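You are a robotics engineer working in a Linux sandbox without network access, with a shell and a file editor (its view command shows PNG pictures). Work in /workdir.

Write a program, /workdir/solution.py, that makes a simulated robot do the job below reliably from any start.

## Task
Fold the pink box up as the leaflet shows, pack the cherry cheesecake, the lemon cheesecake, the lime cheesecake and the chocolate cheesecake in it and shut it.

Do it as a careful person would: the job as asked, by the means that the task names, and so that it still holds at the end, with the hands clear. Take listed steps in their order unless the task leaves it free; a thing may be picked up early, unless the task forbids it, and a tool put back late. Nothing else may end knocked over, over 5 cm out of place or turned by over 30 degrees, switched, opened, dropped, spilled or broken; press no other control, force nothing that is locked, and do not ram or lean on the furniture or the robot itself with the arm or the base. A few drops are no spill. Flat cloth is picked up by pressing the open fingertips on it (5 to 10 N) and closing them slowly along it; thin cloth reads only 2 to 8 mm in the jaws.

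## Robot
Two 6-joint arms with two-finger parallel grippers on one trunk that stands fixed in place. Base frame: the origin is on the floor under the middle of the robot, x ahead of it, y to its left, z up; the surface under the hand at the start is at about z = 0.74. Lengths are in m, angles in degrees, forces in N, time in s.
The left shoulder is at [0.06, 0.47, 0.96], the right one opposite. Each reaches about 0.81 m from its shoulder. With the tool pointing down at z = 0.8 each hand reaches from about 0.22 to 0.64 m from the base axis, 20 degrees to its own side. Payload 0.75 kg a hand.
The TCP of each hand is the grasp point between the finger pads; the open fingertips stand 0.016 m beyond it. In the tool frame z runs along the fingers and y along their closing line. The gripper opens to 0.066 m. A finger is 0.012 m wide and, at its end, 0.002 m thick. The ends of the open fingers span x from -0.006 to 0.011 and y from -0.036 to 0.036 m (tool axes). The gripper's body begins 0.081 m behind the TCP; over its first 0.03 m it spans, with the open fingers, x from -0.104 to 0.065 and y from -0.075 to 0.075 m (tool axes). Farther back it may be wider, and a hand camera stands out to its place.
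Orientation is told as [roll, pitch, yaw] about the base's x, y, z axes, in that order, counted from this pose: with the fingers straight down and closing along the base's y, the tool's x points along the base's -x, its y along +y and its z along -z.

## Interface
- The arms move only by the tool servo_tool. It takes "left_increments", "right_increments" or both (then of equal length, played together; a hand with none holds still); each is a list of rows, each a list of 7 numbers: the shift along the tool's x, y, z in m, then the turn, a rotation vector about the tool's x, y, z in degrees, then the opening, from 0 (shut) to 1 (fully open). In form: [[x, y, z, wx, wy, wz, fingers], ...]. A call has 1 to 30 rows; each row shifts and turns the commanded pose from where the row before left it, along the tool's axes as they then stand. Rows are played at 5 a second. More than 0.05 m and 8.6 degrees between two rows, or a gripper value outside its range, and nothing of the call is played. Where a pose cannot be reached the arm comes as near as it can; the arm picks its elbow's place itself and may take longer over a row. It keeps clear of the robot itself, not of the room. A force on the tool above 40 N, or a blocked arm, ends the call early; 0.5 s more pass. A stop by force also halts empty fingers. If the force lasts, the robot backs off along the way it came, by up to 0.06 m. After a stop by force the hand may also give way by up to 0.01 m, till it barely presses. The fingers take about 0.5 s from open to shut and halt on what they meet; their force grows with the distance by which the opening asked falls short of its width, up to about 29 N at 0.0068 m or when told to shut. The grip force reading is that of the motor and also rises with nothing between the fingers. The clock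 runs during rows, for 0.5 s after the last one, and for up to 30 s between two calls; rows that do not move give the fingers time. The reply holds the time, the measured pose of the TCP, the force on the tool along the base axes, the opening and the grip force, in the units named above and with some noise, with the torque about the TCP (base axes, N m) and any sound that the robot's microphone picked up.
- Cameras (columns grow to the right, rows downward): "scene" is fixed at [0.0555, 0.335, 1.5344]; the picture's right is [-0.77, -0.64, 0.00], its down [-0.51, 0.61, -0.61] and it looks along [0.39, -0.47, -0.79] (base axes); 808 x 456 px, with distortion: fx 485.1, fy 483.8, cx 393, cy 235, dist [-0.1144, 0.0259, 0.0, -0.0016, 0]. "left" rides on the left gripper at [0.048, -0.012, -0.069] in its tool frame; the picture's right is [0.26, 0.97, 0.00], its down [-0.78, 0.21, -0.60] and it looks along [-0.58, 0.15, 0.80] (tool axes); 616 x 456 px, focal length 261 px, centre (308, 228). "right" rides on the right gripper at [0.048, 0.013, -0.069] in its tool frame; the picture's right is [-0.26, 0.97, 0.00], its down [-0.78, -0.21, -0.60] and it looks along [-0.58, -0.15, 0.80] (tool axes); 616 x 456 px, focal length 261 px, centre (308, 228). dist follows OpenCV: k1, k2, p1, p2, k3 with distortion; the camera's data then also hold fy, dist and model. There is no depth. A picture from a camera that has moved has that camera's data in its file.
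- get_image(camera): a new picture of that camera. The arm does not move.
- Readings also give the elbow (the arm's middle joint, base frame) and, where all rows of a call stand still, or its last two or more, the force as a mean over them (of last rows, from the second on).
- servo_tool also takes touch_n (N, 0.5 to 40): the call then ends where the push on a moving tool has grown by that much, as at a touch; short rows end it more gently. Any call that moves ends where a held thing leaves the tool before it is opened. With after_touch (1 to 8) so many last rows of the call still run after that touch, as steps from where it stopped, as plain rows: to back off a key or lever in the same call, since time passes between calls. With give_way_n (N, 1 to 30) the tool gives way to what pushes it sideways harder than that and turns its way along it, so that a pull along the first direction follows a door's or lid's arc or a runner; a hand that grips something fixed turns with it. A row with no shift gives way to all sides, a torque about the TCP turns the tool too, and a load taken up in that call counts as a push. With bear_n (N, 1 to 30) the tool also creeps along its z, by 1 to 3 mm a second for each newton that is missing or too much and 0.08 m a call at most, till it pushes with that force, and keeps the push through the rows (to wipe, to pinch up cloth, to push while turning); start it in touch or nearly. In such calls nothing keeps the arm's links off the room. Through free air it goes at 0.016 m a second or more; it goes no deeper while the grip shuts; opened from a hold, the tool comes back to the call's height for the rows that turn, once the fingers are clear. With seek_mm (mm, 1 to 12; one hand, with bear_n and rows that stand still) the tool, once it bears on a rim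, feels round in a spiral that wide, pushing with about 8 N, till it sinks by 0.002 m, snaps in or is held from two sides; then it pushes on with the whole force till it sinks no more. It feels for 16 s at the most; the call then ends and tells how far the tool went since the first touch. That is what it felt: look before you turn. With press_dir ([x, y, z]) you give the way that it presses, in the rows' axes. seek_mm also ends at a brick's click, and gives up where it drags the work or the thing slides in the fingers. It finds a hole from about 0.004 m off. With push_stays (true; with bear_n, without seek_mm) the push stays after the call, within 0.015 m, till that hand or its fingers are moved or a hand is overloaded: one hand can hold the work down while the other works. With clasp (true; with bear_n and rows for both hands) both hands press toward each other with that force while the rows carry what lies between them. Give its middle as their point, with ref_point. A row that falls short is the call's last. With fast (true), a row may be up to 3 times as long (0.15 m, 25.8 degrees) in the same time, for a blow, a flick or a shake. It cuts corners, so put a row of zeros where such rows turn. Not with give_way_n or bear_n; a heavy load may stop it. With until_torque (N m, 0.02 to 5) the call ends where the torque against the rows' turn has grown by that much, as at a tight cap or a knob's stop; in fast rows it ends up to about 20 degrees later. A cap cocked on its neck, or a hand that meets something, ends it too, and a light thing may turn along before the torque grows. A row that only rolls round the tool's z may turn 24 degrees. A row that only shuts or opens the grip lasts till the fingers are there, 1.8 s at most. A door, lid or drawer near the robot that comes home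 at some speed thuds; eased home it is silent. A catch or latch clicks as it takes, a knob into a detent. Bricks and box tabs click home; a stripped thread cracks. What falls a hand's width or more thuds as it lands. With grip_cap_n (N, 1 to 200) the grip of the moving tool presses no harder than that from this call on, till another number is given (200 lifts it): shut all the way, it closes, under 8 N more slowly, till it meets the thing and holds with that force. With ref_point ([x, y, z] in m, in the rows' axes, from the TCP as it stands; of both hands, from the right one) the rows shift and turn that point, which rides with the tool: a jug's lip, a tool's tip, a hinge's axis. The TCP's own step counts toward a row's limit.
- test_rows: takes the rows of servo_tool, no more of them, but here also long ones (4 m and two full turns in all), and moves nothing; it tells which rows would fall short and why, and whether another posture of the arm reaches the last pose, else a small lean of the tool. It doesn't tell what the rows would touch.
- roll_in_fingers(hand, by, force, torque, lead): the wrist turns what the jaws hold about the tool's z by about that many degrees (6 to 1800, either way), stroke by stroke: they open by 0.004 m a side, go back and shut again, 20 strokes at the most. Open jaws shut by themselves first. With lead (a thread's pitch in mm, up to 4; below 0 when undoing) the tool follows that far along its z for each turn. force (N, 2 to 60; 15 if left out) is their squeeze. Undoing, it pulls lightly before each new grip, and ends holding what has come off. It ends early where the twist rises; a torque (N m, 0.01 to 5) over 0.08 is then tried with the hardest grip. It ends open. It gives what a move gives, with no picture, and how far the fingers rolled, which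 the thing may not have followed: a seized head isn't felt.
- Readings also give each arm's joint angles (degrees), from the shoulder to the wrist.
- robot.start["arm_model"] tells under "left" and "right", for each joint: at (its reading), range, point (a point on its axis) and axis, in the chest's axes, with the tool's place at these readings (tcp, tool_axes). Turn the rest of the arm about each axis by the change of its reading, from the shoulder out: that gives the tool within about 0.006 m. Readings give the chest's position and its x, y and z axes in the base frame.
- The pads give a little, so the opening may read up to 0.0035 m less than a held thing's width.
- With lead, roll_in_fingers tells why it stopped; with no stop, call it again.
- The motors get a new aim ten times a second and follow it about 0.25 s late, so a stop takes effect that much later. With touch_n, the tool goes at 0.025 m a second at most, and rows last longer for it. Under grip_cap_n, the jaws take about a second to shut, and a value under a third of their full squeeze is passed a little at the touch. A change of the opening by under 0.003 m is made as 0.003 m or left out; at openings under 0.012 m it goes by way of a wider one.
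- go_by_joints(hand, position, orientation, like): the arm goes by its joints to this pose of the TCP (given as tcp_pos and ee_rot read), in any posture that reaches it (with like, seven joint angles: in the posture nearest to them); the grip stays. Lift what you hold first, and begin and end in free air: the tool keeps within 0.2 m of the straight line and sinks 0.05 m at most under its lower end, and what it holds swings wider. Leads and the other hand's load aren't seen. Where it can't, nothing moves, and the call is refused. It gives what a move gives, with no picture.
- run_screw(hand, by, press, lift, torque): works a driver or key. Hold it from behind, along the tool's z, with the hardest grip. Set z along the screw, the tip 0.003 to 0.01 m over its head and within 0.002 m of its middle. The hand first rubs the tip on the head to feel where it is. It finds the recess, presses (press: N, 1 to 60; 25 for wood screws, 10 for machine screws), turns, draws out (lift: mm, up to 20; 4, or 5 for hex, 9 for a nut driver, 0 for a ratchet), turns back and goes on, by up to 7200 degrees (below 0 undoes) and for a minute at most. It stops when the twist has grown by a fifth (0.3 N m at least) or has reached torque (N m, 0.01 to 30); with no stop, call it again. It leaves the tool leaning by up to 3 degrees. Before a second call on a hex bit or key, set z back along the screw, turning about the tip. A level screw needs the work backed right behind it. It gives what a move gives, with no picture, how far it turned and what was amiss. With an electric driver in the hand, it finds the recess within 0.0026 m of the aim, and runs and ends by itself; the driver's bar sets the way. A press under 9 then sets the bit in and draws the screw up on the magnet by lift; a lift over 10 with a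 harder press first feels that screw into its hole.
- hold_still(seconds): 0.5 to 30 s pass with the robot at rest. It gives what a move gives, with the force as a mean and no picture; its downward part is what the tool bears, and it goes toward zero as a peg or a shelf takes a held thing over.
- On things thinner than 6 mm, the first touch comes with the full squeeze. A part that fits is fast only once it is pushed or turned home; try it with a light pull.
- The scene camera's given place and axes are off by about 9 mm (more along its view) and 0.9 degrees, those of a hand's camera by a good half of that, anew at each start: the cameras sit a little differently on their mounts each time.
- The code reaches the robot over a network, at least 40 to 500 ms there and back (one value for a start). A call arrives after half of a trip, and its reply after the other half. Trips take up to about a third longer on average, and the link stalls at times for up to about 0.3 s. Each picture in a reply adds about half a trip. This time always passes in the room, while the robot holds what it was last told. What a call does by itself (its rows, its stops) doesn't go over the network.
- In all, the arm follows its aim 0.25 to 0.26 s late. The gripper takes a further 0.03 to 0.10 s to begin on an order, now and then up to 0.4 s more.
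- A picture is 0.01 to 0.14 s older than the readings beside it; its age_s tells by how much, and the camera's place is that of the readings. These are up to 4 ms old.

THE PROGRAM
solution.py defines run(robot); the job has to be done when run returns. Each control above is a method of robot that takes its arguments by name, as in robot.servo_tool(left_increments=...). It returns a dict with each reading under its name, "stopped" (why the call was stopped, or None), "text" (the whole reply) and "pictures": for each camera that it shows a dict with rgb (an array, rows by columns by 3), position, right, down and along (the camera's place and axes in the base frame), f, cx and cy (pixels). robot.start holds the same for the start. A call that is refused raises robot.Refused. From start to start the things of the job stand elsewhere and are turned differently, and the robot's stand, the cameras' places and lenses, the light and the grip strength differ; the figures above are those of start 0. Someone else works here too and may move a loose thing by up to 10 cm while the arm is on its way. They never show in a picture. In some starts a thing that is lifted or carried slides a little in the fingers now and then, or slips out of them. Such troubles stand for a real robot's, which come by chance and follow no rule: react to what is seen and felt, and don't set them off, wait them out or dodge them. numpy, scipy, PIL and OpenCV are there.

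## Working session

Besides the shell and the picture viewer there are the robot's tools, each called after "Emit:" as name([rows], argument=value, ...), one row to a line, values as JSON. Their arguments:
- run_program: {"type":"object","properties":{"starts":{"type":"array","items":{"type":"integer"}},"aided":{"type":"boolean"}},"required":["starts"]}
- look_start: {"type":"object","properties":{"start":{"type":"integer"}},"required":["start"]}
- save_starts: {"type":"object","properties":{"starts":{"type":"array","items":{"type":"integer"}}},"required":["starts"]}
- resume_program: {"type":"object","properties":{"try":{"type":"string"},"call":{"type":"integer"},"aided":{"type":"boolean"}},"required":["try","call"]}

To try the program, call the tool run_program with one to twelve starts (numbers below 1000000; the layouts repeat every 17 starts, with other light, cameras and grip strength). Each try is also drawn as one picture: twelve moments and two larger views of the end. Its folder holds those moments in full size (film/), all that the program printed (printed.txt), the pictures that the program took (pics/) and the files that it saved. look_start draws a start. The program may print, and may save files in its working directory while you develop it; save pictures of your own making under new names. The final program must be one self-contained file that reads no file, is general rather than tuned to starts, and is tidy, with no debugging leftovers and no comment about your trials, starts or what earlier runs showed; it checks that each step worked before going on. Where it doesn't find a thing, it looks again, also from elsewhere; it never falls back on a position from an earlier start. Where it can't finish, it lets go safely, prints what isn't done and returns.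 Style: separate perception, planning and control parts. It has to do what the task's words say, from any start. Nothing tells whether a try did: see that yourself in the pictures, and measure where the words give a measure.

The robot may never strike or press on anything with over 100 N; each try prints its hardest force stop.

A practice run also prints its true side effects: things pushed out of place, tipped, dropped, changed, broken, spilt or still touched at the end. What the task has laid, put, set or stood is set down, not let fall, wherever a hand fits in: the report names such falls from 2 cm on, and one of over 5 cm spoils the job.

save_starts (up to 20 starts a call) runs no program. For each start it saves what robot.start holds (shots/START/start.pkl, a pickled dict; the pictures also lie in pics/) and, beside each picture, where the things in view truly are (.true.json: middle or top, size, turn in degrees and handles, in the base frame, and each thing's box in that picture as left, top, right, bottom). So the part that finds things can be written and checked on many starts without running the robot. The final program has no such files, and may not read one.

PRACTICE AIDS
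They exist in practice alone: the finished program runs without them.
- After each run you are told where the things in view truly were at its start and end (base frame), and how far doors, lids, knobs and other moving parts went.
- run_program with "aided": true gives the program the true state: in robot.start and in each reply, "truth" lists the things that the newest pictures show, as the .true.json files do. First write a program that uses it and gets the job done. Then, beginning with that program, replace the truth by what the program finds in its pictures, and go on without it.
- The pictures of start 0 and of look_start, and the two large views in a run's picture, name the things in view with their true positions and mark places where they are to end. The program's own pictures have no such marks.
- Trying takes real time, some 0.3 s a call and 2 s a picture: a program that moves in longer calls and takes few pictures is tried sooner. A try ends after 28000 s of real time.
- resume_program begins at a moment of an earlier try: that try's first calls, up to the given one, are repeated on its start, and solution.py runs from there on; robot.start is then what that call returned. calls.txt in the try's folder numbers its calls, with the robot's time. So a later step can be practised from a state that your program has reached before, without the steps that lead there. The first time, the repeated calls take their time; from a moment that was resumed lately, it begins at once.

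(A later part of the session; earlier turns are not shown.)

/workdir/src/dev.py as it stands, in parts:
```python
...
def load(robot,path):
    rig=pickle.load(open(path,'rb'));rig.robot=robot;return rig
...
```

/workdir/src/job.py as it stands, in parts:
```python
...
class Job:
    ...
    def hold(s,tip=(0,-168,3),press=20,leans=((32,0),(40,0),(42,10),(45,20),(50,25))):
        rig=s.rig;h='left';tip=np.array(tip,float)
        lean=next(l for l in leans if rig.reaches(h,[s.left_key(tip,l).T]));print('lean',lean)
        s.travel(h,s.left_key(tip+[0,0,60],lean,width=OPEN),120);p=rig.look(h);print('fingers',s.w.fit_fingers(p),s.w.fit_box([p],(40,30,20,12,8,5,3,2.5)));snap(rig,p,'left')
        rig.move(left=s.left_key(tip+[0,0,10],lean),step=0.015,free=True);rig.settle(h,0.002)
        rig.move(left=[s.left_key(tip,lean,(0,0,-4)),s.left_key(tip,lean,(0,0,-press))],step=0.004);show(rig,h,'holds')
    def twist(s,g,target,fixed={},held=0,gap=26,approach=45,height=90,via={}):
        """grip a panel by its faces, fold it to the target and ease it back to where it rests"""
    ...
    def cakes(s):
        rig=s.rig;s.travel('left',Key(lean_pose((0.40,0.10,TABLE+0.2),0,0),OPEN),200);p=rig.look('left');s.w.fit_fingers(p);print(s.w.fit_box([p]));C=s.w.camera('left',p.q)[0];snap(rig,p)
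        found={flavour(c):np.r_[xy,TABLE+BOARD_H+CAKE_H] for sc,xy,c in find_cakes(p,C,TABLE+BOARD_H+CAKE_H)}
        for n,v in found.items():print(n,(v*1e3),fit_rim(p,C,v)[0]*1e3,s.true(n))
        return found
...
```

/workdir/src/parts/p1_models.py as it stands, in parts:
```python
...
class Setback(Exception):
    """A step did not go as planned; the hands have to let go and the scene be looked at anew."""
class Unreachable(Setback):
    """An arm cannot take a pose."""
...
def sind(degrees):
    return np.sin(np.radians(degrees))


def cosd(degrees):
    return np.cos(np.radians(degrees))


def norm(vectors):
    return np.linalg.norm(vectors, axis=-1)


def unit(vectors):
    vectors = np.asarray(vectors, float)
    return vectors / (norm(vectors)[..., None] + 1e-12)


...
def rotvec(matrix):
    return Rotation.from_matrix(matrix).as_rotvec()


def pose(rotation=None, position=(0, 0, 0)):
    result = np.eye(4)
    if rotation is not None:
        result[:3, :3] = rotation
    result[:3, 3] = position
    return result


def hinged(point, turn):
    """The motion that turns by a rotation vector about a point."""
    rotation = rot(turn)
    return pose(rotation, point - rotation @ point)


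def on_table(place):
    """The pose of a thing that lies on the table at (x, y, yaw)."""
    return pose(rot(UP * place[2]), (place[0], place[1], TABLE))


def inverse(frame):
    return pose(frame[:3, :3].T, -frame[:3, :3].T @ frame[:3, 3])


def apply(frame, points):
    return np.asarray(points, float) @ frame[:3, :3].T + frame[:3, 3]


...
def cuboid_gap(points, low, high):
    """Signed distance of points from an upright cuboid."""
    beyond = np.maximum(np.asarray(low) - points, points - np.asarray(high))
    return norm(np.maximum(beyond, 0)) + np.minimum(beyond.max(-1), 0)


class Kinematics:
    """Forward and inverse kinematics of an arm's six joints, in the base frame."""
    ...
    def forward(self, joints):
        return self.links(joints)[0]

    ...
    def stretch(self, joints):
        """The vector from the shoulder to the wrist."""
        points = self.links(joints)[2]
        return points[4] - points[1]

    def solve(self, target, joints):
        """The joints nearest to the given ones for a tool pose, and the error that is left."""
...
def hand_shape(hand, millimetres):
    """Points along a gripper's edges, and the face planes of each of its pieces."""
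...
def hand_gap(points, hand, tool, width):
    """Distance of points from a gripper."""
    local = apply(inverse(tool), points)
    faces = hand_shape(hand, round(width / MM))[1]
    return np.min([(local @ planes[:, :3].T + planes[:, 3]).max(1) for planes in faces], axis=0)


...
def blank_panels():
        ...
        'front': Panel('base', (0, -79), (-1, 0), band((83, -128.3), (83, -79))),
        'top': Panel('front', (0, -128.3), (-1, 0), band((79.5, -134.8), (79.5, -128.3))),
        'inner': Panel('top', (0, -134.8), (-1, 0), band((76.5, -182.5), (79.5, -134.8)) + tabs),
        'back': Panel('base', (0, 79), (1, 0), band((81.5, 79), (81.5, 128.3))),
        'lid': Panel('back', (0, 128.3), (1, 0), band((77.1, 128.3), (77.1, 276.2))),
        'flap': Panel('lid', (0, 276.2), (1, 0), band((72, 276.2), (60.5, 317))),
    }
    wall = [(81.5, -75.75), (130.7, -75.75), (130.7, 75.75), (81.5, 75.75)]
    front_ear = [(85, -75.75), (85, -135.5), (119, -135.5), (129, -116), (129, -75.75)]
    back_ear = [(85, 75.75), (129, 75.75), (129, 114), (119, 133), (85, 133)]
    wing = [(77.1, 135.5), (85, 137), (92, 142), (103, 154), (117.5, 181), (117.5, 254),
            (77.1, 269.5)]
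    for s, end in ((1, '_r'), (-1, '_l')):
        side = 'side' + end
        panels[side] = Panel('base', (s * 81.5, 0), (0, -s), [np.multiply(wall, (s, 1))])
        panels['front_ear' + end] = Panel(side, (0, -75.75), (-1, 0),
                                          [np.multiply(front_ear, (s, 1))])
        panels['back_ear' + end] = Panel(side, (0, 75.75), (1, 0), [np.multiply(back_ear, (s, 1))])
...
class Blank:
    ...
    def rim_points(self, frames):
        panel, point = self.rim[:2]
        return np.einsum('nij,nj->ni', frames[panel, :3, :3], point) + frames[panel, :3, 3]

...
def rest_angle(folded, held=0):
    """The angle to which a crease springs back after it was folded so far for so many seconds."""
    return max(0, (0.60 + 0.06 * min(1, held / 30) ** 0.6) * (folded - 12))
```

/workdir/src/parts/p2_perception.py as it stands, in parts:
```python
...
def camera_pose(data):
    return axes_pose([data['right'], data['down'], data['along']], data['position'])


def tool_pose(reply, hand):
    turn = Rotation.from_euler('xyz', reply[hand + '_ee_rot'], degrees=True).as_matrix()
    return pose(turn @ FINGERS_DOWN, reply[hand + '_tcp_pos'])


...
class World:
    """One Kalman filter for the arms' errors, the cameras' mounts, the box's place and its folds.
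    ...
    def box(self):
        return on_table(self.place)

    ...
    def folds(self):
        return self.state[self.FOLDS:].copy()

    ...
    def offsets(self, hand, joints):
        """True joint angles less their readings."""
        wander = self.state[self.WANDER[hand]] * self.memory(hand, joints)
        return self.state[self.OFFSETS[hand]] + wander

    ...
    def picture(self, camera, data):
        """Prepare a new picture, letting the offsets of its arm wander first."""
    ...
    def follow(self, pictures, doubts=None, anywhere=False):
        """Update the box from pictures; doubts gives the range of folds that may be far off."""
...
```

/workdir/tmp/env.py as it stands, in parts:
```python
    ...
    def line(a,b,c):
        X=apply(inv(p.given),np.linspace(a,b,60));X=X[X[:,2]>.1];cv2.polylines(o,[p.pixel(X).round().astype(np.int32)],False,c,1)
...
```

```bash
cd /workdir/src/parts
sed -i 's/hole \& (far < 0.004)/hole \& (np.abs(far) < 0.004)/' p2_perception.py
cat > p3_planning.py <<'EOF'


# ==================================================================================================
# Planning: the hands' waypoints in the box frame, where to put the box, and routes through the air
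# ==================================================================================================

@dataclass
class Key:
    """A waypoint of a hand.

    width is the opening asked for (None keeps it). The tool pushes with force at the point at,
    given in tool axes from between the fingertips. The way to the key takes at least so many rows.
    """
    pose: np.ndarray
    width: float = None
    force: tuple = (0, 0, 0)
    at: tuple = (0, 0, 0)
    rows: int = 0

    @property
    def tip(self):
        return apply(self.pose, TIP)

    @property
    def wrench(self):
        lever = self.pose[:3, :3] @ (TIP + np.multiply(self.at, MM))
        return np.r_[self.force, np.cross(lever, self.force)]

    def on(self, frame):
        return replace(self, pose=frame @ self.pose, force=frame[:3, :3] @ self.force)

    def shifted(self, *shift):
        return replace(self, pose=pose(position=np.multiply(shift, MM)) @ self.pose)

    def raised(self, height):
        return self.shifted(0, 0, height)

    def backed(self, distance):
        return replace(self, pose=self.pose @ pose(position=(0, 0, -distance * MM)))

    def jaws(self, width, rows=0):
        return replace(self, width=width, rows=rows)

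    def pressing(self, newtons):
        return replace(self, force=-newtons * UP)


def tool_key(point, along, across, width=None, force=(0, 0, 0), at=(0, 0, 0)):
    """The key with fingers along one way, jaws across another, and the tool's point at on a point."""
    z = unit(along)
    x = unit(np.cross(across, z))
    axes = np.c_[x, np.cross(z, x), z]
    position = np.multiply(point, MM) - axes @ (TIP + np.multiply(at, MM))
    return Key(pose(axes, position), width, force, at)


def leaning(point, tilt, heading=90, **more):
    """The key with level jaws and fingers that point down and, by tilt, towards a heading."""
    way = np.array([cosd(heading), sind(heading), 0])
    return tool_key(point, way * sind(tilt) - UP * cosd(tilt), np.cross(UP, way), **more)


LOWER, MIDDLE, UPPER = -1, 0, 1


def straddling(y, z, tilt, width, finger=MIDDLE, push=(0, 0), squeeze=0):
    """The key with jaws in the box's lengthwise plane, and one fingertip or their middle at y, z."""
    return tool_key((0, y, z), (0, sind(tilt), -cosd(tilt)), (0, -cosd(tilt), -sind(tilt)),
                    width - squeeze, (0, *push), (0, -finger * width / 2, 0))


def card_point(name, x, y, z, **degrees):
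    """Where a point of the flat blank is once it is folded."""
    return apply(BLANK.frame(name, **degrees), np.array([x, y, z]) * MM) / MM


# Viewpoints in the box frame, and in the base frame.
ABOVE_BASE = leaning((0, 60, 170), 0, -90, width=OPEN)
ABOVE_FRONT = leaning((0, -68, 170), 0, -90, width=OPEN)
ABOVE_LID = leaning((0, 300, 260), -31, width=OPEN)
BEFORE_FRONT = leaning((0, -150, 170), 30, width=OPEN)
TABLE_VIEWS = {
    'left': [leaning((400, 110, 940), 0, 0, width=OPEN), leaning((450, 60, 960), 25, -30, width=OPEN),
             leaning((330, 150, 930), 20, -20, width=OPEN), leaning((400, 40, 990), 20, -70, width=OPEN)],
    'right': [leaning((370, -210, 1010), 10, 0, width=OPEN), leaning((400, -300, 1010), 15, 60, width=OPEN),
              leaning((380, -110, 1000), 20, -20, width=OPEN)]}
LEFT_PARK = leaning((360, 190, 930), 20, -60, width=OPEN)


class Crease:
    """The pinch that raises a panel from a parent that lies flat.

    One finger stands on the parent, inset from the hinge. The other takes the panel's free edge.
    The jaws close while the hand rolls inward about the standing finger.
    """

    FLAT = 5                                 # up to this angle a panel is taken from the table

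    def __init__(self, hinges, hinge, outward, length, sign, most_roll, inset, first, lip=0):
        self.hinges, self.length, self.sign, self.lip = hinges, length, sign, lip
        self.hinge, self.outward = np.r_[hinge, 0.0], np.r_[outward, 0.0]
        self.most_roll, self.inset, self.first = most_roll, inset, first

    def rest(self, fold, held=0):
        return rest_angle(fold - 10 * (len(self.hinges) - 1), held)

    def corners(self, inset, fold, roll):
        """The panel's corners from the standing finger: along the jaws, and up the fingers."""
        along = np.array([cosd(fold), sind(fold)])
        half = np.array([along[1], -along[0]]) * CARD / 2
        root = [inset + BLADE + self.lip * cosd(fold / 2), self.lip * sind(fold / 2) - CARD / 2]
        points = np.array([half, self.length * along + half, self.length * along - half]) + root
        return points @ [cosd(roll), sind(roll)] - BLADE, points @ [-sind(roll), cosd(roll)]

    def width(self, inset, fold, roll):
        """The opening at which the closing finger touches the panel."""
        across, up = self.corners(inset, fold, roll)
        width = (across - np.maximum(up, 0) * np.tan(np.radians(5)))[1:].max()
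        return max(width, np.interp(0, up[:2], across[:2])) if up[1] > 0 else width

    def start(self, fold):
        """The inset and the roll with which the open jaws go over the panel."""
        roll = -2.8 if fold < self.FLAT else max(-1, 0.45 * (fold - 40))
        return min(self.inset, (OPEN - 4 - self.width(0, fold, roll)) / cosd(roll)), roll

    def key(self, inset, roll, width, press=0, brace=0):
        across = self.outward * cosd(roll) + UP * sind(roll)
        return tool_key(self.hinge - self.outward * (inset + BLADE) + UP * CARD,
                        self.outward * sind(roll) - UP * cosd(roll), self.sign * across, width,
                        -press * UP - brace * self.outward, (0, -self.sign * (width / 2 + BLADE), 0))

    def touching(self, inset, stage, press=0, brace=0):
        return self.key(inset, stage[1], self.width(inset, *stage), press, brace)

    def lifting(self, inset, fold, roll):
        """Stages (fold, roll) in which the edge stays at one spot of the closing finger."""
        rolls = np.arange(-2, self.most_roll + 0.1, 0.5)
        spot = self.corners(inset, fold, roll)[1][1]
        stages = [(fold, roll)]
        while stages[-1][1] < min(44, self.most_roll - 1) \
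                and stages[-1][0] + 5 <= (self.first if fold < self.FLAT else 90):
            angle = stages[-1][0] + 5
            heights = [-self.corners(inset, angle, r)[1][1] for r in rolls]
            stages.append((angle, float(np.interp(-spot, heights, rolls))))
        return stages

    def bending(self, inset, fold, roll, target):
        """Stages (fold, roll) in which the closing finger slides over the panel and bends it."""
        stages, last = [], OPEN
        for angle in np.arange(fold, target + 0.1):
            rolled = np.interp(angle, (fold, self.most_roll + 90), (roll, self.most_roll))
            if self.width(inset, angle, rolled) < last - 3.3:
                stages.append((angle, rolled))
                last = self.width(inset, angle, rolled)
        if target - stages[-1][0] > 3:
            stages.append((target, rolled))
        return stages

    def extremes(self):
        inset, roll = self.start(0)
        return [self.key(inset, roll, OPEN), self.key(self.inset, self.most_roll, 12)]

    def astride(self, fold):
        """The key that takes the standing panel by its faces."""
        along = self.outward * cosd(fold) + UP * sind(fold)
        return tool_key(self.hinge + 22 * along + UP * CARD / 2, -along,
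                        self.sign * (self.outward * sind(fold) - UP * cosd(fold)), 40)


CREASES = {'side_l': Crease(['side_l'], (-81.5, 0), (-1, 0), 49.2, -1, 48, 20, 26),
           'side_r': Crease(['side_r'], (81.5, 0), (1, 0), 49.2, 1, 48, 20, 26),
           'inner': Crease(['inner', 'top'], (0, -128.3), (0, -1), 47.7, 1, 42, 16, 41, lip=6.5)}


class Twist:
    """A hold on a panel's two faces, by which the hand turns it about its hinge.

    The panel is turned to target and held there. Other hinges go along to the angles in bends.
    """

    def __init__(self, name, point, way, sign, target, held, least, steady=None, bends=None):
        self.name, self.target, self.held, self.least = name, target, held, least
        self.steady, self.bends = steady or {}, bends or {}
        self.hold = tool_key((*point, CARD / 2), (*way, 0), (0, 0, sign))

    def key(self, folds, **degrees):
        return self.hold.on(BLANK.frame(self.name, folds, **degrees))

    def sweep(self, folds, angle):
        """Keys from the panel at an angle to the panel at its target."""
        now = {name: np.degrees(folds[BLANK.index[name]]) for name in self.bends}
        keys = []
        for part in np.linspace(0, 1, int(abs(self.target - angle) / 7) + 2):
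            bent = {name: now[name] + part * (end - now[name]) for name, end in self.bends.items()}
            bent[self.name] = angle + part * (self.target - angle)
            keys.append(self.key(folds, **bent, **self.steady))
        return keys

    def extremes(self, folds):
        keys = self.sweep(folds, 0)
        return [keys[0].backed(45)] + keys[::6] + keys[-1:]


def make_twists():
    twists = [Twist('flap', (0, 297), (-sind(10), -cosd(10)), 1, 110, 0, 42,
                    bends={'back': 8, 'lid': 3})]
    for s, end in ((1, '_r'), (-1, '_l')):
        twists.append(Twist('wing' + end, (s * 109, 246), (-s * sind(30), -cosd(30)), s, 162, 10, 87))
        for ear, way, lean in (('front_ear', -1, 20), ('back_ear', 1, 10)):
            twists.append(Twist(ear + end, (s * 107, way * 121), (-s * cosd(lean), way * sind(lean)),
                                way, 158, 4, 65, steady={'side' + end: 88}))
    return {twist.name: twist for twist in twists}


TWISTS = make_twists()
EARS = ('front_ear_l', 'back_ear_l', 'back_ear_r', 'front_ear_r')
WINGS = ('wing_r', 'wing_l')

# Ways in which fingertips press the card on the table, the preferred first.
BASE_PINS = {'right': [leaning((0, 10, CARD), -18, width=50, at=(-5, 0, 0))],
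             'left': [leaning((0, -15, CARD), tilt, width=60, at=(5, 0, 0)) for tilt in (20, 26)]}


def front_pins(ear):
    """Ways for the left hand to press the flat front while the right one folds an ear."""
    x = 55 if ear.endswith('l') else -55
    return [leaning((x, y, CARD), tilt, 90 + turn, width=0, at=(5, 0, 0))
            for y, tilt, turn in ((-168, 32, 0), (-168, 26, 0), (-168, 38, 0), (-168, 44, 15))]


def front_scoop():
    """The lower finger goes under the inner wall's edge and wedges the front wall up."""
    key = functools.partial(straddling, tilt=32, width=56, finger=LOWER)
    return ([key(-195, 50), key(-190, 6)],
            [key(-165, 5, push=(1, 0)), key(-130, 7, push=(2, 0)), key(-104, 26, push=(3, 1)),
             key(-85, 40, push=(3, 0))],
            [key(-100, 36), key(-125, 42), key(-165, 80), key(-210, 75)])


def front_roll(least_tilt):
    """The lower finger stands the front wall up, the upper one rolls the inner wall over the ears."""
    def key(y, z, tilt, width, push=(0, 0), squeeze=0):
        return straddling(y, z, max(tilt, least_tilt), width, UPPER, push, squeeze)

    return ([key(-160, 70, 45, 50), key(-145, 72, 45, 50)],
            [key(-108, 87, 45, 50, (1, 0)), key(-72, 90, 45, 50, (2, -1)),
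             key(-50, 78, 45, 56, (2, -2)), key(-47, 65, 45, 56, (1, -3))],
            [key(-52, 78, 45, 56), key(-75, 90, 45, 56), key(-100, 90, 45, 56)],
            [key(-80, 84, 45, 54, (1, -1)), key(-62, 73, 45, 54, (1, -2)),
             key(-58, 60, 45, 54, (0, -3))],
            [key(-58, 49, 40, 46, (0, -5)), key(-59, 40, 36, 40, (0, -6)),
             key(-58, 35, 32, 32, (0, -6), 2), key(-58, 30, 30, 26, (0, -6), 3)])


def on_wall(z, width, tilt=6):
    """The left jaws astride the finished front wall."""
    return straddling(-75.75, z, tilt, width)


def on_ridge(y, z, push=(0, 0)):
    """The right fingers' flank on the front wall's top, beside the left hand."""
    return leaning((-55, y, z), 68, -90, width=0, force=(0, *push), at=(8.5, 0, -10))


def tipped(angle):
    """The box tipped up about its front edge, in the box frame."""
    return hinged(np.array([0, -80.5, 0]) * MM, (np.radians(angle), 0, 0))


def behind(y, z, width=0, **more):
    """The right hand reaching in from behind the box."""
    return leaning((0, y, z), -45, width=width, **more)


def under_flap(back, lid):
    return behind(*card_point('lid', 0, 292, 0, back=back, lid=lid)[1:])


def behind_lid(back, lid, along, depth=0, force=0):
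    """The right fingertips on the lid's outside, so far along it from the back wall."""
    tilt = float(np.interp(back + lid, (130, 165), (45, 20)))
    outward = np.array([0, sind(back + lid), -cosd(back + lid)])
    flank = -5 * np.clip(4 * outward @ [0, -cosd(tilt), sind(tilt)], -1, 1)
    return leaning(card_point('lid', 0, 128.3 + along, depth, back=back, lid=lid), -tilt,
                   width=OPEN, force=-force * outward, at=(flank, 0, 0))


def on_flap(slope, flap, off=0, force=0, back=86):
    """The left jaws over the corner of lid and flap, the lower fingertip on the flap."""
    degrees = dict(back=back, lid=180 - slope - back, flap=flap)
    point = card_point('flap', 0, 298.2, -off, **degrees)
    return straddling(*point[1:], 45, 28, LOWER, force * BLANK.frame('flap', **degrees)[1:3, 2])


def on_lid(slope, tilt, width, force=0, off=0):
    """The left jaws over the lid's front edge, the upper fingertip on the lid."""
    point = card_point('lid', 0, 256.3, -off, back=86, lid=94 - slope)
    return straddling(*point[1:], tilt, width, UPPER, (0, -force))


def on_front_edge(z, force=0):
    """Both left fingertips on the line where the lid meets the front wall."""
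    return leaning((0, -73, z), 3, width=OPEN).pressing(force)


SPOTS = ((-30, 33), (30, 33), (-30, -24), (30, -24))     # the cakes' places, the back row first
GRIP_DEPTH = 11.5                                        # of the pads' middle under a cake's top


def on_cake(top, tilt, heading, width=None):
    """The left jaws about a cake whose top has its middle at a point, in metres."""
    return leaning(top / MM - GRIP_DEPTH * UP, tilt, heading, width=width, at=(0, 0, -5))


def spot_top(spot):
    return np.r_[spot, CARD + CAKE_HEIGHT - 2.5] * MM


def most_tilt(spot):
    """How far the fingers can lean at a spot without meeting the front wall."""
    return 31 if spot[1] > 0 else 22


Stage = namedtuple('Stage', 'wish folds needs')


def make_stages():
    """For each stage: the best place for the box, its folds, and what the hands have to reach.

    A need is a hand with a list of options, each a list of keys.
    """
    flat = BLANK.folds()
    sides = BLANK.folds(side_l=82, side_r=82)
    ears = BLANK.folds(sides, **dict.fromkeys(EARS, 88))
    raised = BLANK.folds(ears, front=33, inner=20)
    tray = BLANK.folds(ears, front=90, top=80, inner=100)
    back = BLANK.folds(tray, back=35, lid=10)
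    scoop, pin = front_scoop(), ('right', [BASE_PINS['right']])

    def pinches(name):
        return 'right', [CREASES[name].extremes()]

    def twists(names, folds):
        return [('right', [TWISTS[name].extremes(folds)]) for name in names]

    def any_of(keys):
        return 'left', [[key] for key in keys]

    rolls = ('left', [[part[-1] for part in front_roll(tilt)] for tilt in (30, 34)])
    front_needs = [('left', [scoop[0] + scoop[1]]), pinches('inner'), pin]
    ear_needs = [any_of(front_pins(ear)) for ear in EARS[1:3]] + twists(EARS, sides)
    spots = [any_of(on_cake(spot_top(spot), tilt, 90, 55) for tilt in (10, most_tilt(spot)))
             for spot in SPOTS]
    return {
        'side_l': Stage((0.405, -0.19), flat, [pinches('side_l')]),
        'side_r': Stage((0.39, -0.19), BLANK.folds(side_l=82), [pinches('side_r')]),
        'ears': Stage((0.365, -0.175), sides, ear_needs),
        'front': Stage((0.365, -0.175), ears, front_needs),
        'roll': Stage((0.365, -0.175), raised, [rolls, pin]),
        'lock': Stage((0.365, -0.115), tray, [
            ('left', [[on_wall(20, 25)]]), ('right', [[on_ridge(-76, 55)]])]),
        'back': Stage((0.365, -0.115), tray, [
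            ('left', [[on_wall(22, 25), on_wall(85, 36)]]),
            ('right', [[behind(345, 30), under_flap(60, 8), under_flap(91, 30)]])]),
        'wings': Stage((0.365, -0.115), back,
                       [any_of(BASE_PINS['left'])] + twists(WINGS + ('flap',), back)),
        'pack': Stage((0.335, -0.10), back, spots + [
            ('left', [[on_flap(23, 55, 30), on_flap(12, 100), on_lid(0, 3, 32)]]),
            ('left', [[on_front_edge(90), on_front_edge(52)]]),
            ('right', [[behind(330, 35, OPEN), behind_lid(90, 10, 128), behind_lid(90, 67, 62),
                        behind(84, 38, OPEN)]])])}


STAGES = make_stages()


class Planner:
    """Answers what the arms can reach and what is in their way."""

    LONGEST = 0.59                           # from the shoulder to the wrist
    STAND = (-0.3, -0.6, 0), (0.18, 0.6, 0.833)

    def __init__(self, world):
        self.world, self.arms = world, world.arms

    def joints(self, hand, tool, near):
        """The readings at which the tool truly has a pose."""
        joints, error = self.arms[hand].kinematics.solve(tool, near + self.world.offsets(hand, near))
        if error > 2e-3:
            raise Unreachable(f'the {hand} hand cannot reach {tool[:3, 3].round(2)}')
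        return joints - self.world.offsets(hand, joints)

    def posture(self, hand, tool):
        """The readings for a pose, with the forearm unrolled as far as can be."""
        found = []
        for roll in (0, -2.1, 2.1):
            try:
                found.append(self.joints(hand, tool, np.r_[self.arms[hand].joints[:3], 0, 1.2, roll]))
            except Unreachable:
                continue
            if abs(found[-1][3]) < 1.5:
                break
        if not found:
            raise Unreachable(f'the {hand} hand cannot reach {tool[:3, 3].round(2)}')
        return min(found, key=lambda joints: abs(joints[3]))

    def spare_reach(self, hand, keys):
        """What the arm has to spare on its way through keys, as a length; below 0 if too little."""
        kinematics, spare = self.arms[hand].kinematics, np.inf
        try:
            joints = self.posture(hand, keys[0].pose)
            for key in keys:
                joints = self.joints(hand, key.pose, joints)
                play = np.minimum(joints - kinematics.low, kinematics.high - joints).min()
                spare = min(spare, self.LONGEST - norm(kinematics.stretch(joints)),
                            0.2 * (play - np.radians(5)))
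        except Unreachable:
            return -1
        return spare

    def room(self, points, but=None):
        """How far points keep from the robot's stand, the board and the cakes."""
        gaps = [cuboid_gap(points, *self.STAND)]
        if self.world.board is not None:
            half = np.array(BOARD_SIZE) * MM * [0.5, 0.5, 1]
            gaps.append(cuboid_gap(apply(inverse(on_table(self.world.board)), points), -half, half))
        for flavour, top in self.world.cakes.items():
            if flavour != but:
                beyond = np.c_[norm(points[:, :2] - top[:2]) - CAKE_RADIUS * MM, points[:, 2] - top[2]]
                gaps.append(norm(np.maximum(beyond, 0)) + np.minimum(beyond.max(1), 0))
        return np.min(gaps)

    def hand_points(self, hand, key):
        width = self.arms[hand].width / MM if key.width is None else key.width
        return apply(key.pose, hand_shape(hand, 2 * round(width / 2))[0])

    def slack(self, hand, keys, box):
        """What is to spare, in reach and in room, for keys in a box frame."""
        keys = [key.on(box) for key in keys]
        room = min(self.room(self.hand_points(hand, key)) for key in keys) - 0.004
        return room if room < -0.004 else min(room, self.spare_reach(hand, keys))

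    def choose(self, hand, options, box, enough=0.006):
        """The index of the first list of keys with enough slack, else of the one with the most."""
        slacks = []
        for keys in options:
            slacks.append(self.slack(hand, keys, box))
            if slacks[-1] >= enough:
                break
        return int(np.argmax(slacks)), max(slacks)

    def pick(self, hand, keys):
        """The best of several keys for the box as it lies."""
        return keys[self.choose(hand, [[key] for key in keys], self.world.box)[0]]

    def card_room(self, folds, place):
        return self.room(apply(on_table(place), BLANK.rim_points(BLANK.frames(folds))[::3]))

    def stage_slack(self, stages, place, enough, floor=-np.inf):
        """The least slack that some stages have with the box at a place."""
        slack = min(self.card_room(stage.folds, place) for stage in stages) - 0.004
        for hand, options in itertools.chain(*(stage.needs for stage in stages)):
            if slack <= floor:
                break
            slack = min(slack, self.choose(hand, options, on_table(place), enough)[1])
        return slack

    def suits(self, name):
        return self.stage_slack([STAGES[name]], self.world.place, 0, -0.002) > -0.002

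    def station(self, names, shifts):
        """The best place for some stages, among the places that the box can be slid to."""
        stages, now, enough = [STAGES[name] for name in names], self.world.place, 0.01
        least_room = min(self.card_room(self.world.folds, now) - 0.002, 0.004)
        best, found = -0.012, None
        for place in shifts:
            way = np.linspace(now, place, 5)[1:]
            if all(self.card_room(self.world.folds, p) > least_room for p in way[::-1]):
                slack = self.stage_slack(stages, place, enough, best + 0.001)
                if slack > best + 0.001:
                    best, found = slack, place
                if best >= enough:
                    break
        return found, best

    def places_near(self, name, turning=True):
        """Places for the box about a stage's best one, the nearest first."""
        yaw = self.world.place[2]
        square = np.pi + 2 * np.pi * round((yaw - np.pi) / (2 * np.pi))
        steps = itertools.product(range(-45, 46, 15), range(-120, 37, 12),
                                  range(-21, 22, 7) if turning else [0])
        x, y = STAGES[name].wish
        return [np.array([x + a * MM, y + b * MM, square + np.radians(c) if turning else yaw])
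                for a, b, c in sorted(steps, key=lambda s: np.hypot(np.hypot(*s[:2]), 3 * s[2]))]

    def clearance(self, hand, key, frames):
        """How far a hand at a key keeps from the card, the other hand and everything else."""
        points, other = self.hand_points(hand, key), HANDS[hand == 'left']
        return min(self.room(points), points[:, 2].min() - TABLE,
                   BLANK.gap(frames, apply(inverse(self.world.box), points)).min(),
                   hand_gap(points, other, self.world.tool(other), self.arms[other].width).min())

    def crossing(self, hand, start, end, level):
        """Keys across from start to end at a level, the wrist turning the way its range allows."""
        start, end = (key.raised(max(0, level - key.tip[2]) / MM) for key in (start, end))
        first = self.joints(hand, start.pose, self.arms[hand].aim)
        last = self.posture(hand, end.pose)
        count = int(max(np.abs(last - first).max() / 0.35, norm(end.tip - start.tip) / 0.06)) + 1
        keys, joints = [start], first
        for part in np.arange(1, count + 1) / count:
            between = first + part * (last - first)
            axes = self.arms[hand].kinematics.forward(
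                between + self.world.offsets(hand, between))[:3, :3]
            tip = start.tip + part * (end.tip - start.tip)
            keys.append(Key(pose(axes, tip - axes @ TIP), end.width))
            joints = self.joints(hand, keys[-1].pose, joints)
        return keys

    def route(self, hand, start, end, lowest=0):
        """Keys up, across and down to a key, on the lowest level at which the way is clear."""
        frames = BLANK.frames(self.world.folds)
        wanted = min([0.025] + [self.clearance(hand, key, frames) - 0.002 for key in (start, end)])
        best, found = -np.inf, None
        bottom = max(min(start.tip[2], end.tip[2]), TABLE + lowest * MM)
        for level in np.arange(bottom, max(bottom + 0.01, TABLE + 0.33), 0.025):
            try:
                keys = self.crossing(hand, start, end, level)
            except Unreachable:
                continue
            gap = np.inf
            for a, b in zip(keys, keys[1:]):
                half = Key(a.pose, b.width).shifted(*(b.tip - a.tip) / 2 / MM)
                gap = min(gap, self.clearance(hand, half, frames), self.clearance(hand, b, frames))
                if gap <= best:
                    break
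            if gap > best:
                best, found = gap, keys
            if best >= wanted:
                break
        if found is None or best < min(0, wanted - 0.01):
            raise Unreachable(f'the {hand} hand has no clear way to {end.tip.round(2)}')
        return found + [end]

    def cake_grasp(self, flavour, least_tilt):
        """The tilt and the heading with which the left hand best takes a cake."""
        top, frames = self.world.cakes[flavour], BLANK.frames(self.world.folds)
        shoulder = self.arms['left'].kinematics.points[0]
        outward = np.degrees(np.arctan2(*(top - shoulder)[1::-1]))
        best, found = -0.003, None
        for turn in (0, 20, -20, 45, -45, 70, -70, 90):
            for tilt in [*range(least_tilt, 56, 3), *range(least_tilt - 6, -1, -6)]:
                key = on_cake(top, tilt, outward + turn, OPEN)
                if self.spare_reach('left', [key, key.raised(70)]) < 0:
                    continue
                points = self.hand_points('left', key)
                gap = min(self.room(points[points[:, 2] > top[2] - 0.008], but=flavour),
                          BLANK.gap(frames, apply(inverse(self.world.box), points)).min())
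                if gap > 0.003:
                    return tilt, outward + turn
                if gap > best:
                    best, found = gap, (tilt, outward + turn)
                break
        if found is None:
            raise Unreachable(f'the {flavour} cheesecake is out of reach')
        return found

    def spot_tilt(self, spot):
        """The least tilt with which the left hand reaches a spot in the box."""
        for tilt in range(0, most_tilt(spot), 2):
            key = on_cake(spot_top(spot), tilt, 90).on(self.world.box)
            if self.spare_reach('left', [key, key.raised(70)]) > 0.002:
                return tilt
        return most_tilt(spot)
EOF
cat > p4_control.py <<'EOF'


# ==================================================================================================
# Control: the soft arms, and the calls to the robot
# ==================================================================================================

class Arm:
    """An arm's readings, its commanded pose, and a model of how its joints sag, rub and give."""

    STIFFNESS = np.array([165.0, 210, 300, 80, 150, 13])
    MOST_PUSH = 31                           # keeps the force reading under the robot's stop

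    def __init__(self, start, hand):
        self.hand, self.kinematics = hand, Kinematics(start, hand)
        self.read(start)
        self.mount = inverse(self.reading) @ camera_pose(start['pictures'][hand])
        self.opening = self.width / MM
        self.way = np.zeros(6)
        self.play = np.radians([0, 1.25, 0.35, 0, 0, 0, 0.17, 1.1, 0.47, 0.15, 0.25, 0.18, 2, 1.7])
        self.play_covariance = np.diag(np.radians(
            [0.03, 0.25, 0.2, 0.1, 0.1, 0.05, 0.05, 0.25, 0.12, 0.05, 0.08, 0.05, 1, 0.5]) ** 2)
        self.stand_still()

    def read(self, reply):
        self.reading = tool_pose(reply, self.hand)
        joints = np.radians(reply[self.hand + '_joint angles'])[Kinematics.JOINTS]
        self.joints = self.kinematics.solve(self.reading, joints)[0]
        self.width = reply[self.hand + '_grip_width']

    def stand_still(self):
        """The robot has taken the measured pose as the commanded one."""
        self.commanded, self.aim, self.wrench = self.reading, self.joints, np.zeros(6)

    def lag(self, joints, way):
        """The matrix that takes the figures of sag and friction to reading less command."""
        far = norm(self.kinematics.stretch(joints)[:2]) - 0.45
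        matrix = np.c_[np.eye(6), -np.diag(way), np.zeros((6, 2))]
        matrix[1, 12:] = far, -way[1] * far
        return matrix

    def command(self, joints, wrench):
        """The pose to command so that the joints come to these and the tool pushes with a wrench."""
        self.way = np.clip(self.way + (joints - self.aim) / np.radians(0.12), -1, 1)
        self.aim, self.wrench = joints, wrench
        size = norm(wrench[:3])
        lag = self.lag(joints, self.way * (1 - 0.5 * min(1, size / 18))) @ self.play
        jacobian = self.kinematics.jacobian(joints)[1]
        if size > 1:
            friction = self.STIFFNESS * (self.lag(joints, np.zeros(6)) @ self.play - lag)
            rub = np.linalg.lstsq(jacobian.T, friction, rcond=1e-3)[0][:3] @ wrench[:3] / size
            wrench = wrench * min(1, max(10, self.MOST_PUSH - rub) / size)
        return self.kinematics.forward(joints - lag + jacobian.T @ wrench / self.STIFFNESS)

    def learn(self, before):
        """Refine the figures of sag and friction after a move through free air."""
        commanded, error = self.kinematics.solve(self.commanded, self.joints)
        moved = (self.joints - before) * self.way > np.radians(0.3)
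        short = (self.aim - self.joints) * self.way > np.radians(0.05)
        use = (np.abs(self.way) > 0.99) & (moved | short)
        matrix = self.lag(self.joints, self.way)[use]
        surprise = (self.joints - commanded)[use] - matrix @ self.play
        if error > 1e-4 or not use.any() or np.abs(surprise).max() > np.radians(2):
            return
        drift = [0.01, 0.06, 0.04, 0.02, 0.02, 0.02, 0.01, 0.05, 0.03, 0.01, 0.01, 0.01, 0, 0]
        covariance = self.play_covariance + np.diag(np.radians(drift) ** 2)
        noise = np.diag(np.radians([0.06, 0.15, 0.15, 0.1, 0.1, 0.15])[use] ** 2)
        gain = covariance @ matrix.T @ np.linalg.inv(matrix @ covariance @ matrix.T + noise)
        self.play = self.play + gain @ surprise
        self.play_covariance = covariance - gain @ matrix @ covariance


class Rig:
    """Moves the hands through keys and takes the pictures."""

    FULL_GRIP = 200

    def __init__(self, robot):
        self.robot = robot
        self.arms = {hand: Arm(robot.start, hand) for hand in HANDS}
        self.world = World(robot.start, self.arms)
        self.planner = Planner(self.world)
        self.goal = {hand: Key(self.world.tool(hand)) for hand in HANDS}
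        self.adrift = set(HANDS)             # hands whose commanded pose is not known exactly
        self.clicks = 0

    def call(self, control, **arguments):
        try:
            reply = getattr(self.robot, control)(**arguments)
        except self.robot.Refused as refusal:
            self.adrift = set(HANDS)
            raise Setback(f'{control} was refused: {refusal}') from refusal
        if control != 'get_image':
            for arm in self.arms.values():
                arm.read(reply)
        self.clicks += sum(line.count('click') for line in reply['text'].splitlines()
                           if line.startswith('heard'))
        return reply

    def check(self, reply, hands):
        if reply['stopped']:
            for hand in hands:
                self.arms[hand].stand_still()
                self.goal[hand] = Key(self.world.tool(hand))
                self.adrift.add(hand)
            raise Setback(str(reply['stopped']))

    def look(self, camera):
        return self.world.picture(camera, self.call('get_image', camera=camera)['pictures'][camera])

    def wait(self, seconds):
        self.check(self.call('hold_still', seconds=seconds), HANDS)

    def gap(self, hand):
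        """The opening that the jaws read, in millimetres."""
        return self.arms[hand].width / MM

    def error(self, hand):
        return apply(self.world.tool(hand), TIP) - self.goal[hand].tip

    def path(self, hand, keys, step, turn):
        """The tool's pose, its opening and its wrench for each row on the way through keys."""
        arm, last, path = self.arms[hand], self.goal[hand], []
        opening, wrench = arm.opening, arm.wrench
        for key in keys:
            opening = opening if key.width is None else float(np.clip(key.width, 0, OPEN))
            swing = rotvec(key.pose[:3, :3] @ last.pose[:3, :3].T)
            shift, more = key.tip - last.tip, key.wrench - wrench
            count = int(np.ceil(max(norm(shift) / MM / step, np.degrees(norm(swing)) / turn,
                                    norm(more[:3]) / 6, key.rows, 1)))
            for part in np.arange(1, count + 1) / count:
                axes = rot(swing * part) @ last.pose[:3, :3]
                path.append((pose(axes, last.tip + shift * part - axes @ TIP), opening,
                             wrench + more * part))
            last, wrench = key, key.wrench
        joints = [arm.aim]
        for tool, _, _ in path:
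            joints.append(self.planner.joints(hand, tool, joints[-1]))
        return [(q, opening, wrench) for q, (_, opening, wrench) in zip(joints[1:], path)]

    def rows(self, hand, path):
        arm, rows = self.arms[hand], []
        for joints, opening, wrench in path:
            commanded = arm.command(joints, wrench)
            change = inverse(arm.commanded) @ commanded
            shift, turn = change[:3, 3], rotvec(change[:3, :3])
            count = int(max(norm(shift) / 0.049, np.degrees(norm(turn)) / 8.5)) + 1
            for i in range(count):
                rows.append(np.r_[rot(-turn * i / count) @ shift / count, np.degrees(turn / count),
                                  opening / OPEN].tolist())
            arm.commanded, arm.opening = commanded, opening
        return rows

    def move(self, frame=None, step=30, turn=7, rest=1, grip=None, free=False, **keys):
        """Take one hand or both through keys in a frame, by so many mm and degrees a row.

        rest rows of standing still follow. grip caps the jaws' force from now on. A free move
        touches nothing, so that the arms' play can be learnt from it.
        """
        frame = np.eye(4) if frame is None else frame
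        keys = {hand: [key.on(frame) for key in (k if isinstance(k, list) else [k])]
                for hand, k in keys.items()}
        paths = {hand: self.path(hand, keys[hand], step, turn) for hand in keys}
        before = {hand: self.arms[hand].joints for hand in keys}
        rows = {hand: self.rows(hand, paths[hand]) for hand in keys}
        count = max(map(len, rows.values())) + rest
        for hand in keys:
            rows[hand] += [[0.0] * 6 + rows[hand][-1][6:]] * (count - len(rows[hand]))
            self.goal[hand] = Key(keys[hand][-1].pose)
        options = {} if grip is None else {'grip_cap_n': grip}
        for first in range(0, count, 30):
            increments = {hand + '_increments': rows[hand][first:first + 30] for hand in keys}
            self.check(self.call('servo_tool', **increments, **options), keys)
        for hand in keys if free else ():
            self.arms[hand].learn(before[hand])

    def set_jaws(self, hand, width, grip=FULL_GRIP, rest=1):
        self.move(grip=grip, rest=rest, **{hand: self.goal[hand].jaws(width, rows=3)})

    def jump(self, hand, key):
        """Go by the joints to a key in the base frame; this also fixes the commanded pose."""
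        arm = self.arms[hand]
        before = arm.aim = arm.joints
        near = norm(key.tip - apply(self.world.tool(hand), TIP)) < 0.03
        joints = self.planner.joints(hand, key.pose, before) if near \
            else self.planner.posture(hand, key.pose)
        commanded = arm.command(joints, np.zeros(6))
        turn = Rotation.from_matrix(commanded[:3, :3] @ FINGERS_DOWN).as_euler('xyz', degrees=True)
        self.check(self.call('go_by_joints', hand=hand, position=commanded[:3, 3].tolist(),
                             orientation=turn.tolist(),
                             like=np.degrees(np.insert(joints, 2, 0)).tolist()), [hand])
        arm.commanded, self.goal[hand] = commanded, Key(key.pose)
        arm.learn(before)
        self.adrift.discard(hand)

    def travel(self, hand, key, frame=None, lowest=0):
        """Go through free air to a key."""
        key = key if frame is None else key.on(frame)
        if hand in self.adrift:
            self.jump(hand, self.goal[hand])
        self.move(turn=8, free=True, **{hand: self.planner.route(hand, self.goal[hand], key, lowest)})
        if norm(self.error(hand)) > 0.012:
            self.jump(hand, key)

    def approach(self, hand, keys, frame=None, tolerance=2):
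        """Go straight through free air, and correct until the fingertips are at the last key."""
        self.move(frame, step=14, free=True, **{hand: keys})
        for _ in range(3):
            if norm(self.error(hand)) < tolerance * MM:
                break
            self.arms[hand].aim = self.arms[hand].joints
            self.move(free=True, **{hand: self.goal[hand]})

    def rebase(self, hand, key):
        """Take a key as the hand's goal, without counting the change as a move of its joints."""
        arm = self.arms[hand]
        arm.aim, self.goal[hand] = self.planner.joints(hand, key.pose, arm.joints), Key(key.pose)
EOF
```

```text
(no output)
```

```bash
cd /workdir; python3 - <<'EOF'
import pickle
for s in range(17):
    st=pickle.load(open(f'shots/{s}/start.pkl','rb'))
    print(s,st['left_tcp_pos'],[round(v) for v in st['left_ee_rot']],st['right_tcp_pos'],[round(v) for v in st['right_ee_rot']],st['left_grip_width'])
print(list(st))
EOF
tail -5 runs/029_start4/calls.txt | cut -c1-300
```

```text
0 [0.3827, 0.168, 0.9699] [0, 0, 0] [0.3736, -0.1888, 1.0222] [0, 0, 0] 0.066
1 [0.347, 0.0713, 1.0318] [1, 0, 0] [0.322, -0.1468, 1.0508] [0, 0, 0] 0.066
2 [0.2823, 0.0678, 1.0635] [1, 0, 0] [0.403, -0.2472, 1.0334] [0, 1, 0] 0.066
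3 [0.3422, 0.2402, 1.0379] [0, 0, 0] [0.3436, -0.0852, 1.0205] [-1, 0, 0] 0.0659
4 [0.3222, 0.1462, 1.0132] [0, 0, 0] [0.3594, -0.2143, 1.059] [0, 0, 0] 0.066
5 [0.3468, 0.0701, 0.9796] [1, 0, 0] [0.3898, -0.246, 1.0027] [0, 0, 0] 0.0661
6 [0.2836, 0.0619, 1.0607] [1, 0, 0] [0.4081, -0.2931, 0.9939] [0, 1, 0] 0.0659
7 [0.336, 0.1119, 1.0311] [1, 0, 0] [0.3941, -0.229, 0.9786] [0, 0, 0] 0.0659
8 [0.3275, 0.1345, 1.0101] [1, 0, 0] [0.3226, -0.146, 1.0538] [-1, 0, 0] 0.066
9 [0.3203, 0.1523, 1.0634] [1, 0, 0] [0.337, -0.1065, 0.9881] [-1, 0, 0] 0.066
10 [0.2742, 0.0941, 1.0608] [1, 0, 0] [0.421, -0.317, 0.9806] [0, 0, 0] 0.0659
11 [0.3843, 0.1655, 0.986] [0, 0, 0] [0.3337, -0.1184, 1.0427] [0, 0, 0] 0.066
12 [0.3313, 0.7091, 0.9739] [-1, 2, 0] [0.3822, -0.1689, 0.982] [0, 1, 0] 0.066
13 [0.3221, 0.1461, 1.0274] [0, 0, 0] [0.341, -0.095, 1.0313] [-1, 0, 0] 0.066
14 [0.2739, 0.0948, 1.0682] [0, 0, 0] [0.2673, -0.1119, 1.0671] [-1, 0, 0] 0.066
15 [0.3396, 0.1003, 0.9897] [1, 0, 0] [0.3825, -0.2547, 1.0471] [0, 0, 0] 0.066
16 [0.4223, 0.2255, 0.9944] [0, 0, 0] [0.2829, -0.0632, 1.0627] [-1, 0, 0] 0.0661
['stopped', 'text', 't', 'left_tcp_pos', 'left_ee_rot', 'left_force', 'left_wrist_torque', 'left_grip_width', 'left_grip_force', 'left_joint angles', 'left_elbow', 'right_tcp_pos', 'right_ee_rot', 'right_force', 'right_wrist_torque', 'right_grip_width', 'right_grip_force', 'right_joint angles', 'right_elbow', 'chest position', 'chest axes', 'pictures', 'arm_model']
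252 485.3 s get_image
253 487.3 s servo_tool
254 487.3 s get_image
255 487.5 s get_image
256 487.6 s get_image
```

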